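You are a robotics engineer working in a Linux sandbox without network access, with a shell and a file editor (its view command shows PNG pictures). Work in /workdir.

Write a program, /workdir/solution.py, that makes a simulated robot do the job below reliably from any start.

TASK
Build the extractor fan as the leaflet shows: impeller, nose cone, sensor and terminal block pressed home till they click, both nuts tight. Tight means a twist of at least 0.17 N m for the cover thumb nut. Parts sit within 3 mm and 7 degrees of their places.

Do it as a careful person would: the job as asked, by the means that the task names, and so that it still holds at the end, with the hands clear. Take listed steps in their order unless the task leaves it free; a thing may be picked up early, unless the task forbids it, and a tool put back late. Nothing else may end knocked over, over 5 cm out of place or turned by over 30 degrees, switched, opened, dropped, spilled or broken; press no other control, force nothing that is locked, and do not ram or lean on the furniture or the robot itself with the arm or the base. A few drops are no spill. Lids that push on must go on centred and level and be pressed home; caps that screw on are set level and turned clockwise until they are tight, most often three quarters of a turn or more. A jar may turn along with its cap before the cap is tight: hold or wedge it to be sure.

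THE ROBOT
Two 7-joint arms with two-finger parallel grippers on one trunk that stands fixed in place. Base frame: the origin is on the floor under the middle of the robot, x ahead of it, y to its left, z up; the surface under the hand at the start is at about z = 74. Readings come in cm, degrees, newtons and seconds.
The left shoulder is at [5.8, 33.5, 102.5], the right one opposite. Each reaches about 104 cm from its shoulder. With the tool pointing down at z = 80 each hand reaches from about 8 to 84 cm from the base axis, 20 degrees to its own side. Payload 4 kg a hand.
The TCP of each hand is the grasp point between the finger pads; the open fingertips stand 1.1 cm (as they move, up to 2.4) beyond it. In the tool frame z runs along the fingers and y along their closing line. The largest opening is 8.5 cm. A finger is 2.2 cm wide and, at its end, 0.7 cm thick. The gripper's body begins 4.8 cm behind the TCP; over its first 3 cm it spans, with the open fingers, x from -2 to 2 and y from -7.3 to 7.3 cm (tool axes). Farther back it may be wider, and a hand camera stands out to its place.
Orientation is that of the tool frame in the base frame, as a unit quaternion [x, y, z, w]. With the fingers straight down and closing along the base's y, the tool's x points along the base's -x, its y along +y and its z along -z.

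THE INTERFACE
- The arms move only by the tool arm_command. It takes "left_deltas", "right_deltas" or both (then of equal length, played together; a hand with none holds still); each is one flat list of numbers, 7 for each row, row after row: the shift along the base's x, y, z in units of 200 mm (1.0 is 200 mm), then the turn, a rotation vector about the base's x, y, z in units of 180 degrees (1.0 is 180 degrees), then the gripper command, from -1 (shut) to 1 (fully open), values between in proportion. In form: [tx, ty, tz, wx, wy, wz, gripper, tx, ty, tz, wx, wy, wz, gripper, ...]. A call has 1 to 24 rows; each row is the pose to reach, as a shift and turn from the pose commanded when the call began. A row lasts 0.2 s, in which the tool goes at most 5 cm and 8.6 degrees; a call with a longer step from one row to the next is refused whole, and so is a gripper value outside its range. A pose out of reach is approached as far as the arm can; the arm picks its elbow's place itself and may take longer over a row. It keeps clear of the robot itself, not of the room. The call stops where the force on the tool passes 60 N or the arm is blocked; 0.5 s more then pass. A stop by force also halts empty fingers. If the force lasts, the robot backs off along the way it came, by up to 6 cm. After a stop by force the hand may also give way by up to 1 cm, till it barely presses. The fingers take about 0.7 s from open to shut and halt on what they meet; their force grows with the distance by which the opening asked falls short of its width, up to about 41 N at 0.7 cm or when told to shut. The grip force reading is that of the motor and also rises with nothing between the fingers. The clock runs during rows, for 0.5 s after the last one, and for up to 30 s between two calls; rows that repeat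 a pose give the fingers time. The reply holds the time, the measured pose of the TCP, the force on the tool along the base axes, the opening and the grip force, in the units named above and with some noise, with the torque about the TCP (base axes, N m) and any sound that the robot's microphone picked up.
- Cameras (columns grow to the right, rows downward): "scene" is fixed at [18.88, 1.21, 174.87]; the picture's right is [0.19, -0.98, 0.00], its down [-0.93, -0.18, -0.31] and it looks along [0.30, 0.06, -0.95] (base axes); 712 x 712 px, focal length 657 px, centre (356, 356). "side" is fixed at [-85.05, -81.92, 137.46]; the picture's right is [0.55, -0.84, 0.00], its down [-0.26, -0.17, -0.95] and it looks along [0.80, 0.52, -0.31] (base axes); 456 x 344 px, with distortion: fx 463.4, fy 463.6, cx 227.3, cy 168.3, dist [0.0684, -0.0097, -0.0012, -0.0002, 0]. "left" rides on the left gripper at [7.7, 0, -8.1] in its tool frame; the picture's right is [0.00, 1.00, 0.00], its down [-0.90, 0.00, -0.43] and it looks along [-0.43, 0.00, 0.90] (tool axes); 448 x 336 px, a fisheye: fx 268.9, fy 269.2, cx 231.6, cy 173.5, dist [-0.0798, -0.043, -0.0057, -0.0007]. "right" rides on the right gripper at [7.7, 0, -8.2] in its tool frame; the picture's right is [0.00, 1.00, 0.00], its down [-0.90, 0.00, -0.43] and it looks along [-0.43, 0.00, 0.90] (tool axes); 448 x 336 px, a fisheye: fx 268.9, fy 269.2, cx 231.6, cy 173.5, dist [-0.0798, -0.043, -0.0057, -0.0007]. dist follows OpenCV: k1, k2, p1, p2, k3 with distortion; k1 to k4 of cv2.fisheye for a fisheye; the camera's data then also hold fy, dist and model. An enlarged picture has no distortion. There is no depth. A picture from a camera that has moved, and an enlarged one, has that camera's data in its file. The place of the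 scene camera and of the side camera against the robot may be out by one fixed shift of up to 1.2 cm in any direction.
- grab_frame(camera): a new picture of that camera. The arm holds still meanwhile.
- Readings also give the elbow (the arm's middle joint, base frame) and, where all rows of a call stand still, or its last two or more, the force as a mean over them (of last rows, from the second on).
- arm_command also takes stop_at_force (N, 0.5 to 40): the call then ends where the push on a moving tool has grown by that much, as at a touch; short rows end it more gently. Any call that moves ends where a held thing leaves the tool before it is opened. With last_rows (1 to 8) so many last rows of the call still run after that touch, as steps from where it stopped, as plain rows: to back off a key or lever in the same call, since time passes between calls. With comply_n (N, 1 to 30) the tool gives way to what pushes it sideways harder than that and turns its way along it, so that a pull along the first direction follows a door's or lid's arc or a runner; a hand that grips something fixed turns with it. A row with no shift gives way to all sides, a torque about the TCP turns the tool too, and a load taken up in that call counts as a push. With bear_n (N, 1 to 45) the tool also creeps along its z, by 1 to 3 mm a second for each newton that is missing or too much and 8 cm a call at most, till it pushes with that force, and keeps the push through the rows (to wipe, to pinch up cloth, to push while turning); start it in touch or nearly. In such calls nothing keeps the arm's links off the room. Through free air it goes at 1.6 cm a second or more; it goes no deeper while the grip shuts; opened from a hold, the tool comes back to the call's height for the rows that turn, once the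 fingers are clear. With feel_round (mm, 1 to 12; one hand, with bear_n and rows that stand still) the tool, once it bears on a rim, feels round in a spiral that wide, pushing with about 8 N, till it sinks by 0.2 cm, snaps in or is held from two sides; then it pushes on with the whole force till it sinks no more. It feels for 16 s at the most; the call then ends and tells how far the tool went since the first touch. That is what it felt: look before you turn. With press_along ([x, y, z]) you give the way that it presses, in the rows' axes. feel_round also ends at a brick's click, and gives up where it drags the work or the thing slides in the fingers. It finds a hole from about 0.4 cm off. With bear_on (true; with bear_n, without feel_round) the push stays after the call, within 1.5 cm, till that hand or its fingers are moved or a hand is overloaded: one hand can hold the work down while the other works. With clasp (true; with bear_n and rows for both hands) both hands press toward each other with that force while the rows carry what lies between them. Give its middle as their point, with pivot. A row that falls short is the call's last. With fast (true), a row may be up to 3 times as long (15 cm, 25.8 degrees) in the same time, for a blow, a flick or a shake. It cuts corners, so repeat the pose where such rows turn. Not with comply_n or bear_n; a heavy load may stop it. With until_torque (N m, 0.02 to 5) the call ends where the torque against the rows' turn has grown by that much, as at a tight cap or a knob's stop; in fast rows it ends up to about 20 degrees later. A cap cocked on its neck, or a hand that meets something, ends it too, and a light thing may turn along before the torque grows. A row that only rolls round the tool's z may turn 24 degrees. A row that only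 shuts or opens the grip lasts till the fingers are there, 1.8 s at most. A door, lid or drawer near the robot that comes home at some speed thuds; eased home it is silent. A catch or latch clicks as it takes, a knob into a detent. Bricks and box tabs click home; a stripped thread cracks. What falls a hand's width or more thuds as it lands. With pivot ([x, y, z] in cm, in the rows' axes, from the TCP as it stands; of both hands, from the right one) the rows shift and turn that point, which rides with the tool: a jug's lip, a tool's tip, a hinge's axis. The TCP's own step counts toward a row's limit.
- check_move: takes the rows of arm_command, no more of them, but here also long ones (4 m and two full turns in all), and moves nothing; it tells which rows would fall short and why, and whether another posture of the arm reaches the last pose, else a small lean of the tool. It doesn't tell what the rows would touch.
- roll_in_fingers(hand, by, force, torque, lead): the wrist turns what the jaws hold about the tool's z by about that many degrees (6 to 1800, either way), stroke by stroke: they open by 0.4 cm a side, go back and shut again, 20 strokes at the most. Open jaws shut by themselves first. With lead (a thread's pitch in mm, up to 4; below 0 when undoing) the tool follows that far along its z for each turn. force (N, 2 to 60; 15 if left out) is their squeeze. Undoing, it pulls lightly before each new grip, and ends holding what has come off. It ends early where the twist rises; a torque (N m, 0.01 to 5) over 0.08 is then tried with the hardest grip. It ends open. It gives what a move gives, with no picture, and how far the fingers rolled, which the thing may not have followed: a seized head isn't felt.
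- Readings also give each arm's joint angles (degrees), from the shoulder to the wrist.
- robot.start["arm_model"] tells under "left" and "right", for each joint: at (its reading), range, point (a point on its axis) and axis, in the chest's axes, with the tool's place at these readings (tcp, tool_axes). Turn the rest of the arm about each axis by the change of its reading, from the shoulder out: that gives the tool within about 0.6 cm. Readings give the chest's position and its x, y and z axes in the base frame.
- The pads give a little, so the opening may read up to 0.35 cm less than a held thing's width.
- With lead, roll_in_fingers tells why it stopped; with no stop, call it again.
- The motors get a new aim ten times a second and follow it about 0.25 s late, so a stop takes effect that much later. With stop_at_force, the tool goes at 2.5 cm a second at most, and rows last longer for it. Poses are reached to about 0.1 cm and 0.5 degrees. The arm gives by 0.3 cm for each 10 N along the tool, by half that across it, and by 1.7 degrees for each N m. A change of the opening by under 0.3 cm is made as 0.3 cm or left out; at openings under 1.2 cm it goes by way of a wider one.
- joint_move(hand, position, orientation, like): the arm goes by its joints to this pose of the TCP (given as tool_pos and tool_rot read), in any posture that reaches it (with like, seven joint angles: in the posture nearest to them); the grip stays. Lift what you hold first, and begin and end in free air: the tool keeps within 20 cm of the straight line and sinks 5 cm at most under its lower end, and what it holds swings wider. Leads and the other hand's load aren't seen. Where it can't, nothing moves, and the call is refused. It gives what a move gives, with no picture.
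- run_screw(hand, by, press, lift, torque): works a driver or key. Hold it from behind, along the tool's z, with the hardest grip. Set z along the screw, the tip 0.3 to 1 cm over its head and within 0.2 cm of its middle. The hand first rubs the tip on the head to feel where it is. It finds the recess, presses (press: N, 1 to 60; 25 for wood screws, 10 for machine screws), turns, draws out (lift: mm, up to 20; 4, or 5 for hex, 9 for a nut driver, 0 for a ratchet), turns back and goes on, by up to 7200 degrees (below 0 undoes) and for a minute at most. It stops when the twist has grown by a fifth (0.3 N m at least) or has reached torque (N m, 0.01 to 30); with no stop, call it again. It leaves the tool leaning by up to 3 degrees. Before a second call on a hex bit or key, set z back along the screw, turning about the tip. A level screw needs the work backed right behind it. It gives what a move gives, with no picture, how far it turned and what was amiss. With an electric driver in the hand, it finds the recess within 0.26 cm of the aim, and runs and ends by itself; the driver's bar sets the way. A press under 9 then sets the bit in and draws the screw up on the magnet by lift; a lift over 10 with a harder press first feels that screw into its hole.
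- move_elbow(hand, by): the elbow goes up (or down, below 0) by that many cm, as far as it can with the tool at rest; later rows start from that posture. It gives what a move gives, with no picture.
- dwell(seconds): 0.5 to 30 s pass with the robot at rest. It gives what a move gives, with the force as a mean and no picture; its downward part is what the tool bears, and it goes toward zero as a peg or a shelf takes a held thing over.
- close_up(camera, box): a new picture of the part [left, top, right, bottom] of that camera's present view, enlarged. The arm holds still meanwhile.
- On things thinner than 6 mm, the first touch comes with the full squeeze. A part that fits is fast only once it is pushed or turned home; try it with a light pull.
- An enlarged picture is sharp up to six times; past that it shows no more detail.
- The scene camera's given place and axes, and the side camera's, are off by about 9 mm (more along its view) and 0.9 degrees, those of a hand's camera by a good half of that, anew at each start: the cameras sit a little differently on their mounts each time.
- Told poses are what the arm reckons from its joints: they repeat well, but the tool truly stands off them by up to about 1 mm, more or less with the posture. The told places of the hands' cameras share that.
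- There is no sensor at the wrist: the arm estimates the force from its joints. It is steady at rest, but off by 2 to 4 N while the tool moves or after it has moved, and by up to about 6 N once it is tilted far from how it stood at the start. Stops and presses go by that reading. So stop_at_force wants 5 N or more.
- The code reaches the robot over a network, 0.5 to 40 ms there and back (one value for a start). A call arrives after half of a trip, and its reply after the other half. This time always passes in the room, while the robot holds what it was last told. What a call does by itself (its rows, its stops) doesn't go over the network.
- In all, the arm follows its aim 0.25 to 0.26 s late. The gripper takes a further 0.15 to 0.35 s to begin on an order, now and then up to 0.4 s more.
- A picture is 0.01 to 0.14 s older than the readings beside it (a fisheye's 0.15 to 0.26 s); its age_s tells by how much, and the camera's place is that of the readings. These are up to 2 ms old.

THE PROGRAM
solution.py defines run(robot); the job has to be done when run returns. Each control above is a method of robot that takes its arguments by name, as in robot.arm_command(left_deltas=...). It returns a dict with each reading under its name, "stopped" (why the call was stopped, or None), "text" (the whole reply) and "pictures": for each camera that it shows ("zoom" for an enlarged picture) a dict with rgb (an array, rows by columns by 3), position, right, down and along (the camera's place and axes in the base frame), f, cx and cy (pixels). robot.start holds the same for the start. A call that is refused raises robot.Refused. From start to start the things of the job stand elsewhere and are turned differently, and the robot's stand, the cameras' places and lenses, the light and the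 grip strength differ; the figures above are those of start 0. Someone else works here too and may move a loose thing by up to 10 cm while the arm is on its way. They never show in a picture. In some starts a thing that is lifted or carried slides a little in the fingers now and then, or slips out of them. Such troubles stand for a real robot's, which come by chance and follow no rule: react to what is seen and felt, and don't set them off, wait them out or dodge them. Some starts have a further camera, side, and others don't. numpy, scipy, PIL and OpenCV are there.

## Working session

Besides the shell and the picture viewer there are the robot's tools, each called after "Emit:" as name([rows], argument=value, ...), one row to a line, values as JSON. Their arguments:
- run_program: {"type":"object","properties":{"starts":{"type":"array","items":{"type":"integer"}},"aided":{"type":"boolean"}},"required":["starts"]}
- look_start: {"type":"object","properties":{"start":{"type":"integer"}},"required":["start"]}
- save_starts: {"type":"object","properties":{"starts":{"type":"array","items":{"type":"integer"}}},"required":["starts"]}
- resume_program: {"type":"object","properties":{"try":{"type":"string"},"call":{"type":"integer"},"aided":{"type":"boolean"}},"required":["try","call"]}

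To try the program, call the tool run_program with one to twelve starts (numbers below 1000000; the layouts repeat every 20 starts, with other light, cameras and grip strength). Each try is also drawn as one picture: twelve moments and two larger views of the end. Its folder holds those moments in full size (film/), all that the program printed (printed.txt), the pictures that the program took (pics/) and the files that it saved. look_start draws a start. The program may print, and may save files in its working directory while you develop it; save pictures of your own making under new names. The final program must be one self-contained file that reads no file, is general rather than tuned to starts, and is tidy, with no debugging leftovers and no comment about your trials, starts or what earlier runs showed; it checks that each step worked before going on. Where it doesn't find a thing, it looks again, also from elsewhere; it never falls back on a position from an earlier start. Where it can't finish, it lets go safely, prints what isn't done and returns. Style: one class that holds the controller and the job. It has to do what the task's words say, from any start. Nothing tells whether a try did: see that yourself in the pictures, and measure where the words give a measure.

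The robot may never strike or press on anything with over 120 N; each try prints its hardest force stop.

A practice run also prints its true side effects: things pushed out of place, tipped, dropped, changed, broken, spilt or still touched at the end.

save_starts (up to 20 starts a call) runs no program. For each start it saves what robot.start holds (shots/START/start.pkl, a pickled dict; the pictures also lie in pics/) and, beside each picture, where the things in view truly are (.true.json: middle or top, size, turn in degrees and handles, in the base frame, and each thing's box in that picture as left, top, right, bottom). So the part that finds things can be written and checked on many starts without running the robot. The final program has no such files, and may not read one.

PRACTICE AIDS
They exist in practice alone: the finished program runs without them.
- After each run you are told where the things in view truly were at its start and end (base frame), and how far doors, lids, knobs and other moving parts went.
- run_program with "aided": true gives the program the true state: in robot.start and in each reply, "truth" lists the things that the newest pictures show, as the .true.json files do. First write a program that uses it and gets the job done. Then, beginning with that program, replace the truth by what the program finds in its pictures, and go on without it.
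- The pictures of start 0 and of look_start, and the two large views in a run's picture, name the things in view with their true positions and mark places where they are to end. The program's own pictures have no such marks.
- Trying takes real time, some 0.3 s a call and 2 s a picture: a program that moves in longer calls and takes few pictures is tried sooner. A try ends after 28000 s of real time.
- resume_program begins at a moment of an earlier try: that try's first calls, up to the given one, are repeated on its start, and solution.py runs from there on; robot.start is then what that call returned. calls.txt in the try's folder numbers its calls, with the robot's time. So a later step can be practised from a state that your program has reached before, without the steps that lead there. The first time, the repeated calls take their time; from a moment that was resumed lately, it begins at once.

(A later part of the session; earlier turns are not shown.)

```bash
cd /workdir && cat dev/core.py | sed -n 1,520p
```

```text
"""Builds the extractor fan of the leaflet, guided by the two hand cameras.

Lengths are in cm and angles in degrees. Poses are 4x4 matrices in the base frame.
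"""
from contextlib import suppress
from itertools import accumulate, product
from operator import itemgetter
from types import SimpleNamespace as Record

import cv2
import numpy as np
from scipy.spatial.transform import Rotation

first, second = itemgetter(0), itemgetter(1)


# ---------------------------------------------------------------- poses

def frame(position=(0, 0, 0), turn=(0, 0, 0)):
    pose = np.eye(4)
    pose[:3, :3] = cv2.Rodrigues(np.radians(np.array(turn, float)))[0]
    pose[:3, 3] = position
    return pose


def shift(x=0., y=0., z=0.):
    return frame((x, y, z))


def turn(x=0., y=0., z=0.):
    return frame(turn=(x, y, z))


def inv(pose):
    return np.linalg.inv(pose)


def carry(pose, points):
    return np.asarray(points, float) @ pose[:3, :3].T + pose[:3, 3]


def turn_between(a, b):
    """Rotation vector, in base axes, that takes the axes of a to those of b."""
    return Rotation.from_matrix(b[:3, :3] @ a[:3, :3].T).as_rotvec(degrees=True)


def azimuth(vector):
    return np.degrees(np.arctan2(vector[1], vector[0]))


def wrap(angle, period=360.):
    return (angle + period / 2) % period - period / 2


def pointing_down(position, heading=0., lean=0.):
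    """Tool pose with its camera toward `heading`; a positive lean raises the camera."""
    return shift(*position) @ turn(z=heading) @ turn(x=180) @ turn(y=lean)


def level(pose, z):
    """The pose set upright at a height."""
    return shift(*pose[:2, 3], z) @ turn(z=azimuth(pose[:, 0]))


def swing(a, b):
    """Rotation vector of the shortest turn from one direction to another."""
    axis = np.cross(a, b)
    return axis / max(norm(axis), 1e-9) * np.degrees(np.arctan2(norm(axis), np.dot(a, b)))


def norm(vectors):
    return np.linalg.norm(vectors, axis=-1)


def alike(a, b, reach):
    return norm((a - b)[:3, 3]) < reach and norm(turn_between(a, b)) < 20


def path(stations, step=3., angle=8.2):
    """Poses at most a step and an angle apart, on straight, eased legs from station to station."""
    poses = []
    for start, goal in zip(stations, stations[1:]):
        span, rotation = (goal - start)[:3, 3], turn_between(start, goal)
        count = int(1.3 * max(norm(span) / step, norm(rotation) / angle) + .999)
        for t in np.linspace(0, 1, count + 1)[1:]:
            t -= .3 * np.sin(2 * np.pi * t) / (2 * np.pi)
            poses.append(turn(*rotation * t) @ start)
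            poses[-1][:3, 3] = start[:3, 3] + span * t
    return poses or stations[-1:]


# ---------------------------------------------------------------- shapes
# An edge is a row of samples: point, tangent, and the way to its brighter side (or zero).
# A solid is an upright disc or box, hollow where it has an inner size.

def circle(radius, z, x=0., y=0., bright=0):
    count = int(np.clip(radius * 25, 14, 72))
    angles = (np.arange(count) + .5) * 2 * np.pi / count
    out = np.c_[np.cos(angles), np.sin(angles), np.zeros(count)]
    return np.hstack([(x, y, z) + radius * out, np.cross((0, 0, 1), out), bright * out])


def segment(start, end, bright=(0, 0, 0)):
    start, span = np.array(start, float), np.subtract(end, start)
    count = int(np.clip(norm(span) * 4, 3, 24))
    points = start + np.linspace(.1, .9, count)[:, None] * span
    return np.hstack([points, np.tile(np.r_[span / norm(span), bright], (count, 1))])


def rectangle(a, b, z, x=0., y=0., bright=0):
    corners = [(x + a, y - b, z), (x + a, y + b, z), (x - a, y + b, z), (x - a, y - b, z)]
    outward = np.array([(1, 0, 0), (0, 1, 0), (-1, 0, 0), (0, -1, 0)])
    return np.vstack([segment(corners[i], corners[(i + 1) % 4], bright * outward[i])
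                      for i in range(4)])


def cuboid(a, b, z0, z1, x=0., y=0., bright=0):
    uprights = [segment((x + i, y + j, z0), (x + i, y + j, z1)) for i in (-a, a) for j in (-b, b)]
    return np.vstack([rectangle(a, b, z, x, y, bright) for z in (z0, z1)] + uprights)


def placed(edges, pose):
    return np.hstack([carry(pose, edges[:, :3]), edges[:, 3:6] @ pose[:3, :3].T, edges[:, 6:] @ pose[:3, :3].T])


def disc(radius, z0, z1, x=0., y=0., inner=None):
    return Record(round=True, middle=np.array([x, y]), z0=z0, z1=z1, outer=radius, inner=inner)


def box(half, z0, z1, x=0., y=0., inner=None):
    return Record(round=False, middle=np.array([x, y]), z0=z0, z1=z1, outer=np.array(half),
                  inner=inner and np.array(inner))


def shape(edges, solids, flanks=(), period=0, hue=None, grain=.1, bulk=()):
    """`flanks` (x, y, z0, z1, radius) are round walls, whose outline depends on the viewer.

    The shape repeats every `period` degrees about z (0: round) and is sought at `grain` cm a pixel.
    `bulk` is further room that it takes up without hiding its own edges.
    """
    edges = np.vstack(edges)
    top = max(solid.z1 for solid in solids)
    return Record(edges=edges, solids=solids, flanks=flanks, period=period, hue=hue, grain=grain,
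                  bulk=solids + list(bulk), height=top, radius=norm(edges[:, :3] - (0, 0, top / 2)).max())


POSTS = ((6.4, -6.4), (-6.4, 6.4))

PLATE = shape(
    [circle(4.885, 4.13, bright=-1), circle(4.59, 4.13, bright=1),
     circle(2.254, 1.29, bright=-1), circle(1.936, 1.29, bright=1),
     circle(1.23, 1.5, -6.3, -4.5, -1), circle(.94, 1.5, -6.3, -4.5, 1),
     rectangle(7.81, 7.81, 1.39, bright=1), rectangle(8.105, 8.105, 1.39, bright=-1),
     rectangle(8.445, 8.445, .5, bright=-1), rectangle(.54, 2.84, 1.5, 6.4, 1.2, -1),
     cuboid(.94, 1.336, .5, 1.485, -6.4, .5, 1), cuboid(1.843, .94, .5, 1.48, 0, -6.35, 1)]
    + [segment(*carry(turn(z=k), [(r0, .372 * s, .535), (r1, .372 * s, .535), (0, -s, 0)]))
       for k in (0, 90, 180, 270) for s in (-1, 1) for r0, r1 in ((.5, 1.9), (2.4, 4.5))]
    + [circle(.5, 6.82, x, y) for x, y in POSTS],
    [box((8.1, 8.1), .5, 1.39, inner=(7.81, 7.81)),
     disc(4.885, .5, 4.13, inner=4.59), disc(2.254, .5, 1.29, inner=1.936),
     disc(1.23, .5, 1.5, -6.3, -4.5, inner=.94), box((.54, 2.84), .5, 1.5, 6.4, 1.2),
     box((.94, 1.336), .5, 1.485, -6.4, .5), box((1.843, .94), .5, 1.48, 0, -6.35)]
    + [disc(r, .5, z, x, y) for x, y in POSTS for r, z in ((.5, 6.82), (.3, 8.3))],
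    [(x, y, z0, z1, r) for x, y in POSTS for z0, z1, r in ((1.5, 6.82, .5), (6.82, 8.2, .3))],
    period=360, grain=.2)

TRAY = shape([rectangle(11.45, 14.45, 1.2, bright=1)], [box((11.4, 14.4), 0, 1.2, inner=(11.1, 14.1))],
             period=180, grain=.3, bulk=[box((11.5, 14.5), 0, 1.25, inner=(11.1, 14.1))])

HOLDER = shape([cuboid(.88, 2, 0, .95)], [box((.88, 2), 0, .95)])

BACKDROP = shape([cuboid(10, 20, 0, 32, x=10)], [box((10, 20), 0, 32, x=10)])

MOTOR = shape(
    [circle(1.9, z) for z in (.14, .79, 1.68, 2.24)]
    + [circle(1.75, 2.39), circle(.5, 2.56), circle(.22, 3.8)],
    [disc(1.9, 0, 2.24), disc(1.75, 0, 2.39), disc(.5, 0, 2.56), disc(.3, 0, 3.8)],
    [(0, 0, .1, 2.24, 1.9), (0, 0, 2.56, 3.7, .3)])

BLADE = np.array([(1.6, -.81, .2), (4.19, -.81, .2), (4.19, .865, 1.04), (1.6, .865, 1.04)])
IMPELLER = shape(
    [circle(1.39, 2.01), circle(.5, 2.63), circle(.5, 2.03)]
    + [segment(*carry(turn(z=k * 360 / 7), BLADE[i:i + 2])) for k in range(7) for i in range(3)],
    [disc(1.39, 0, 2.01), disc(.5, 0, 2.65)],
    [(0, 0, 1.2, 2.01, 1.39), (0, 0, 2.03, 2.63, .5)],
    period=360 / 7, hue=215, bulk=[disc(4.3, .1, 1.1)])

CONE = shape([circle(1.1, .05), circle(1.1, .67), circle(1.08, 1.05)],
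             [disc(1.1, 0, .98), disc(.5, 0, 1.5)], [(0, 0, 0, .98, 1.1)])

CHIPS = np.vstack([rectangle(.475, .465, .3, -2.075, -1.265, -1), rectangle(.4, .815, .3, -2.35, 1.115)])
BOARD = shape([cuboid(.19, 2.5, 0, 4.2)] + [placed(CHIPS, turn(z=k) @ turn(y=90)) for k in (0, 180)],
              [box((.19, 2.5), 0, 4.2)], period=180, hue=130)

CAPACITOR = shape([circle(.895, .07), circle(.895, 3.7), circle(.76, 3.8)],
                  [disc(.895, 0, 3.7), disc(.76, 0, 3.8)], [(0, 0, 0, 3.7, .895)], hue=48)

SENSOR = shape([cuboid(.58, .98, .02, 3.38)], [box((.58, .98), .02, 3.38)], period=180, hue=0)

TERMINAL = shape([cuboid(.58, 1.48, .02, 2.98)], [box((.58, 1.48), .02, 2.98)], period=180, hue=24)

COVER = shape(
    [cuboid(8.5, 8.5, 0, 6.7), circle(1.7, 8.11), circle(1.51, 8.3)]
    + [circle(.42, 6.7, x, y, 1) for x, y in POSTS]
    + [circle(2.005 + .749 * k + .338 * i, 6.82, bright=2 * i - 1) for k in range(6) for i in (0, 1)],
    [box((8.5, 8.5), 0, 6.7), disc(1.7, 6.7, 8.11), disc(1.51, 6.7, 8.3)],
    [(0, 0, 6.9, 8.11, 1.7)], period=180, grain=.15)

NUT = shape([circle(1.2, 2.15, bright=-1), circle(.33, 2.15, bright=1), circle(1.245, .78), circle(.71, 0)],
            [disc(1.2, .78, 2.15), disc(.71, 0, .78)],
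            [(0, 0, .78, 2.1, 1.245), (0, 0, 0, .78, .71)])

SHAPES = {'plate': PLATE, 'parts tray': TRAY, 'cover tray': TRAY, 'motor': MOTOR,
          'impeller': IMPELLER, 'nose cone': CONE, 'timer board': BOARD, 'capacitor': CAPACITOR,
          'sensor': SENSOR, 'terminal block': TERMINAL, 'cover': COVER,
          'first nut': NUT, 'second nut': NUT, 'holder': HOLDER,
          'behind parts tray': BACKDROP, 'behind cover tray': BACKDROP}


def step(tray, seat, depth, grips, clicks=False, flat=False, marked=False):
    """A part comes from a tray, where it may lie `flat`, and goes `depth` into its `seat` on the plate.

    Its `grips` are (heading, width, height of the fingertips). A `marked` part shows which way up
    it belongs only by the look of its top face.
    """
    return Record(tray=tray, seat=seat, depth=depth, grips=grips, clicks=clicks, flat=flat, marked=marked)


STEPS = {
    'motor': step('parts tray', shift(z=.535), .76, [(0, 3.8, 1.05)]),
    'impeller': step('parts tray', shift(z=3.1), 1.25, [(0, 2.78, 1.25)], clicks=True),
    'nose cone': step('parts tray', shift(z=5.12), .65, [(0, 2.2, .2)], clicks=True),
    'timer board': step('parts tray', shift(6.4, 1.2, .5), 1, [(0, 5, 2.6)]),
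    'capacitor': step('parts tray', shift(-6.3, -4.5, .5), 1, [(0, 1.8, 2)], marked=True),
    'sensor': step('parts tray', shift(-6.4, .5, .5), 1, [(0, 2, 2.1)], clicks=True, flat=True, marked=True),
    'terminal block': step('parts tray', shift(0, -6.35, .5) @ turn(z=90), 1, [(0, 3, 1.8)],
                           clicks=True, flat=True, marked=True),
    'cover': step('cover tray', shift(z=.5), 1.5, [(0, 3.4, 6.95), (90, 3.4, 6.95)]),
    'first nut': step('cover tray', shift(*POSTS[0], 7.29), 1, [(0, 2.5, 1.1)]),
    'second nut': step('cover tray', shift(*POSTS[1], 7.29), 1, [(0, 2.5, 1.1)]),
}


def middle(name, pose):
    return carry(pose, (0, 0, SHAPES[name].height / 2))


def hull(name, pose):
    """Points that span a thing at a pose."""
    return np.vstack([pose[:3, 3], carry(pose, SHAPES[name].edges[:, :3])])


def turned(name, pose, rotation):
    """The pose after a turn about the thing's middle, by a rotation vector in base axes."""
    centre = middle(name, pose)
    return frame(centre, rotation) @ shift(*-centre) @ pose


def grounded(name, pose, floor=0.):
    return shift(z=floor - hull(name, pose)[:, 2].min()) @ pose


def settled(name, pose, floor):
    """The pose in which a part comes to rest when it is let go on a floor."""
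    up = pose[2, :3]
    rolls = SHAPES[name].period < 180 and abs(up[2]) < .7
    up = up * ((1, 1, 0) if rolls else np.abs(up) == np.abs(up).max())
    return grounded(name, turned(name, pose, swing(pose[:3, :3] @ up, (0, 0, 1))), floor)


def rests(name):
    """The ways in which a part can lie on a level floor, the one in which it comes first."""
    upright, lying, inverted, on_edge = (grounded(name, t) for t in (turn(), turn(y=90), turn(x=180), turn(x=90)))
    if STEPS[name].flat:
        return [lying, upright, on_edge]
    return {'cover': [upright], 'impeller': [upright], 'timer board': [upright, lying]}.get(
        name, [upright, lying, inverted])


def twins(name):
    """The turns about its axis that leave a part as it was."""
    return [turn(z=angle) for angle in range(0, 360, 180 if SHAPES[name].period == 180 else 15)]


def fingertip(opening):
    """How far the fingertips stand beyond the TCP."""
    return .95 * np.sqrt(5.715 ** 2 - (opening / 2 - .49) ** 2) - 2.99


def gripper(opening):
    """The solids of a hand, in its tool frame."""
    tip, y = fingertip(opening), opening / 2
    fingers = [box(half, z0, z1, y=side * (y + offset)) for side in (-1, 1)
               for half, z0, z1, offset in (((1.1, .33), tip - 3.75, tip, .33),
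                                            ((1.1, .3), tip - 4.3, tip - .65, .95),
                                            ((1.8, 1.55), -5.5, tip - 4.2, 1.55))]
    return fingers + [box((2, 6.3 + .14 * opening), -10, -4.9), box((4.6, 4.6), -32, -9.5),
                      box((1.2, 2), -12.2, -8.4, x=-4.2), box((3, 1.4), -11.7, -8.3, x=7),
                      box((4, 4.6), -16.3, -14, x=4)]


def wire(solids):
    """Points along the edges of boxes, close together on the slim ones."""
    points = []
    for solid in solids:
        low = np.r_[solid.middle - solid.outer, solid.z0]
        high = np.r_[solid.middle + solid.outer, solid.z1]
        step = .3 if solid.outer[1] < .5 else .9
        grid = np.stack(np.meshgrid(*[np.linspace(a, b, int((b - a) / step) + 2)
                                      for a, b in zip(low, high)]), -1).reshape(-1, 3)
        points.append(grid[(np.isclose(grid, low) | np.isclose(grid, high)).sum(1) >= 2])
    return np.vstack(points)


def distance(points, solids):
    """The least distance from any of the points to any of the solids, below zero inside."""
    least = np.inf
    for solid in solids:
        offset = np.abs(points[:, :2] - solid.middle)

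        def beyond(size):
            if solid.round:
                return norm(offset) - size
            return norm(np.maximum(offset - size, 0)) + np.minimum((offset - size).max(1), 0)

        across = beyond(solid.outer)
        if solid.inner is not None:
            across = np.maximum(across, -beyond(solid.inner))
        gaps = np.c_[across, np.maximum(solid.z0 - points[:, 2], points[:, 2] - solid.z1)]
        least = min(least, (norm(np.maximum(gaps, 0)) + np.minimum(gaps.max(1), 0)).min())
    return least


def hidden(points, eye, solids, slack=.03):
    """Which of the points the solids hide from the eye."""
    rays = np.where(np.abs(eye - points) < 1e-9, 1e-9, eye - points)
    result = np.zeros(len(points), bool)
    for solid in solids:
        start, ray = points[:, :2] - solid.middle, rays[:, :2]

        def crossing(size):
            if solid.round:
                a, b = (ray * ray).sum(1), (start * ray).sum(1)
                root = np.sqrt(np.maximum(b * b - a * ((start * start).sum(1) - size ** 2), 0))
                return (-b - root) / a, (-b + root) / a
            sides = np.stack([(-size - start) / ray, (size - start) / ray])
            return sides.min(0).max(1), sides.max(0).min(1)

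        levels = (np.array([[solid.z0 + slack], [solid.z1 - slack]]) - points[:, 2]) / rays[:, 2]
        enter, leave = crossing(solid.outer - slack)
        near = np.maximum(np.maximum(levels.min(0), enter), 0)
        far = np.minimum(np.minimum(levels.max(0), leave), 1)
        hit = near < far
        if solid.inner is not None:
            enter, leave = crossing(solid.inner + slack)
            hit &= (near < enter) | (far > leave)
        result |= hit
    return result


def outline(model, eye):
    """The edge samples of a shape that an eye, given in the shape's frame, can see."""
    edges = [model.edges]
    for x, y, z0, z1, radius in model.flanks:
        toward = eye[:2] - (x, y)
        if norm(toward) > radius:
            for angle in np.radians(azimuth(toward)) + np.arccos(radius / norm(toward)) * np.array([-1, 1]):
                spot = (x + radius * np.cos(angle), y + radius * np.sin(angle))
                edges.append(segment((*spot, z0), (*spot, z1)))
    edges = np.vstack(edges)
    return edges[~hidden(edges[:, :3], eye, model.solids)]


# ---------------------------------------------------------------- the robot and the job

SIDE = {'left': 1, 'right': -1}
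MOUNT = shift(7.7, 0, -8.15) @ turn(y=-25.47) @ turn(z=90)
STIFFNESS = np.array([25, 25, 15])      # N a cm by which the commanded pose lies beyond a touch
TRAY_FLOOR = .4
HEADROOM = 5.5          # height over the table that clears any small part
THREAD_PITCH = .1
TIGHT = .3              # N m, well over the 0.17 asked for

# Joint angles: parked with the elbow up and out, and the lowest and highest that are easy and that are usable.
HOME = np.array([-78.4, 16.3, -78.5, 98.6, 16.3, 78.5, -2.9])
EASY = np.array([(-110, -80, -120, 65, -90, 35, -60), (110, 80, 120, 130, 90, 88, 60)])
USABLE = np.array([(-173, -108, -173, 15, -173, 8, -173), (173, 108, 173, 144, 173, 115, 173)])
ELBOW_ROOM = 55         # a wall may stand beside the table: no joint goes farther to the side

# How far a pose may be off along and about x, y and z.
FREE = (2, 2, 2, 5, 5, 10)
RESTING = (1, 1, .01, .1, .1, 10)
TUMBLED = (2, 2, 2, 20, 20, 20)


class Mishap(Exception):
    """An attempt went wrong; another may succeed."""


class FanBuilder:
    def __init__(self, robot):
        self.robot = robot
        self.readings = dict(robot.start)
        self.chest = shift(*robot.start['chest position'])
        self.arm = {hand: Record(**{key: np.array(value) for key, value in robot.start['arm_model'][hand].items()})
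                    for hand in SIDE}
        self.home = {hand: self.kinematics(hand, HOME)[0] for hand in SIDE}
        self.lens = {hand: robot.start['pictures'][hand] for hand in SIDE}
        self.bias = {hand: np.eye(4) for hand in SIDE}
        self.mount = {hand: MOUNT for hand in SIDE}
        self.white = {hand: np.ones(3) for hand in SIDE}
        self.asked = {hand: 8.5 for hand in SIDE}
        self.held = {hand: None for hand in SIDE}
        self.worker = {}        # tray: the hand on its side
        self.where = {}         # thing: its pose, as far as it is known
        self.seated = {}        # part: its pose on the plate
        self.clicked = set()
        self.finished = []
        self.tried = []         # tool poses of the grasps made so far
        self.barred = []        # tool poses on the way to which the arm was blocked
        self.last_seen = None
        self.heard = []
        self.table = 74.
        self.table_for = {}     # hand: the table's height as its camera sees it
        self.busy = set(SIDE)
        self.still = False
        self.aim = {hand: self.pose(hand) for hand in SIDE}

    # ------------------------------------------------------------ moving

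    def call(self, control, **arguments):
        """Uses a control, takes its readings and notices a load that is gone."""
        try:
            reply = getattr(self.robot, control)(**arguments)
        except self.robot.Refused as refusal:
            raise Mishap(str(refusal)) from refusal
        self.readings.update(reply)
        self.still = control in ('dwell', 'close_up')
        self.heard.append(str(reply.get('heard')))
        for hand, load in self.held.items():
            if load and self.read(hand, 'opening') < load.width - .7:
                self.held[hand], self.aim[hand] = None, self.pose(hand)
                self.last_seen = middle(load.name, self.aim[hand] @ load.pose)
                raise Mishap(f'the {load.name} left the fingers')
        return reply

    def read(self, hand, name):
        return np.array(self.readings[f'{hand}_{name}'], float)

    def pose(self, hand):
        """The tool's pose from the readings, less the offset that they have against the camera's."""
        pose = shift(*self.read(hand, 'tool_pos') + self.bias[hand][:3, 3])
        told = Rotation.from_quat(self.read(hand, 'tool_rot')).as_matrix()
        pose[:3, :3] = self.bias[hand][:3, :3] @ told
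        return pose

    def bearing(self, hand, point):
        """The direction from an arm's shoulder to a point."""
        return azimuth(point - carry(self.chest, self.arm[hand].point[1]))

    def kinematics(self, hand, joints):
        """The tool's pose at some joint angles, and the axes and places of the joints."""
        arm, links = self.arm[hand], np.tile(np.eye(4), (7, 1, 1))
        links[:, :3, :3] = Rotation.from_rotvec(arm.axis * np.radians(joints - arm.at)[:, None]).as_matrix()
        links[:, :3, 3] = arm.point - np.einsum('nij,nj->ni', links[:, :3, :3], arm.point)
        links = self.chest @ np.array(list(accumulate(links, np.matmul)))
        tool = shift(*arm.tcp)
        tool[:3, :3] = arm.tool_axes.T
        axes, points = (np.einsum('nij,nj->ni', links[:, :3, :3], vectors) for vectors in (arm.axis, arm.point))
        return links[-1] @ tool, axes, points + links[:, :3, 3]

    def rehearse(self, hand, joints, poses, room=ELBOW_ROOM):
        """The strain after an arm follows poses with the least motion: 0 if easy, 1 if it meets a limit."""
        for pose in poses + 2 * poses[-1:]:
            tool, axes, points = self.kinematics(hand, joints)
            strain = ((joints - EASY) / (USABLE - EASY)).max()
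            if strain >= 1 or np.abs(points[:, 1]).max() > room:
                return 1
            slopes = np.hstack([np.cross(axes, tool[:3, 3] - points) / 100, axes]).T
            error = np.r_[np.degrees((pose - tool)[:3, 3] / 100), turn_between(tool, pose)]
            joints = joints + slopes.T @ np.linalg.solve(slopes @ slopes.T + 1e-5 * np.eye(6), error)
        return np.clip(strain, 0, 1)

    def strain(self, hand, pose):
        if any(alike(pose, barred, 5) for barred in self.barred):
            return 1
        return self.rehearse(hand, HOME, path([self.home[hand], pose], 10, 25), ELBOW_ROOM - 3)

    def follow(self, hand, poses, **options):
        """Plays poses as rows and keeps track of the commanded pose; returns the last reply."""
        calls = -(-len(poses) // 24)
        start = self.aim[hand]
        for batch in np.array_split(poses, calls):
            rows = [np.r_[(pose[:3, 3] - start[:3, 3]) / 20, turn_between(start, pose) / 180,
                          self.asked[hand] / 4.25 - 1] for pose in batch]
            reply = self.call('arm_command', **{hand + '_deltas': np.ravel(rows).tolist()}, **options)
            way, start = batch[-1][:3, 3] - start[:3, 3], batch[-1]
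            if reply['stopped']:
                break
        reached = self.pose(hand)
        offset, twist = reached[:3, 3] - start[:3, 3], turn_between(start, reached)
        along = way * (way @ offset) / max(way @ way, 1e-9)
        if reply['stopped']:
            on_line = norm(offset - along) < .2 and norm(twist) < 1
            self.aim[hand] = shift(*along) @ start if on_line else reached
        elif norm(self.read(hand, 'ft_force')) > 9:
            self.aim[hand] = start
        else:
            trust = 1 if norm(offset) > .35 else .25
            self.aim[hand] = frame(start[:3, 3] + trust * offset, trust * twist) @ frame(-start[:3, 3]) @ start
        return reply

    def move(self, hand, goal, step=3., **options):
        return self.follow(hand, path([self.aim[hand], goal], step), **options)

    def grip(self, hand, opening):
        self.asked[hand] = float(np.clip(opening, 0, 8.5))
        self.follow(hand, [self.aim[hand]])
        return float(self.read(hand, 'opening'))
```

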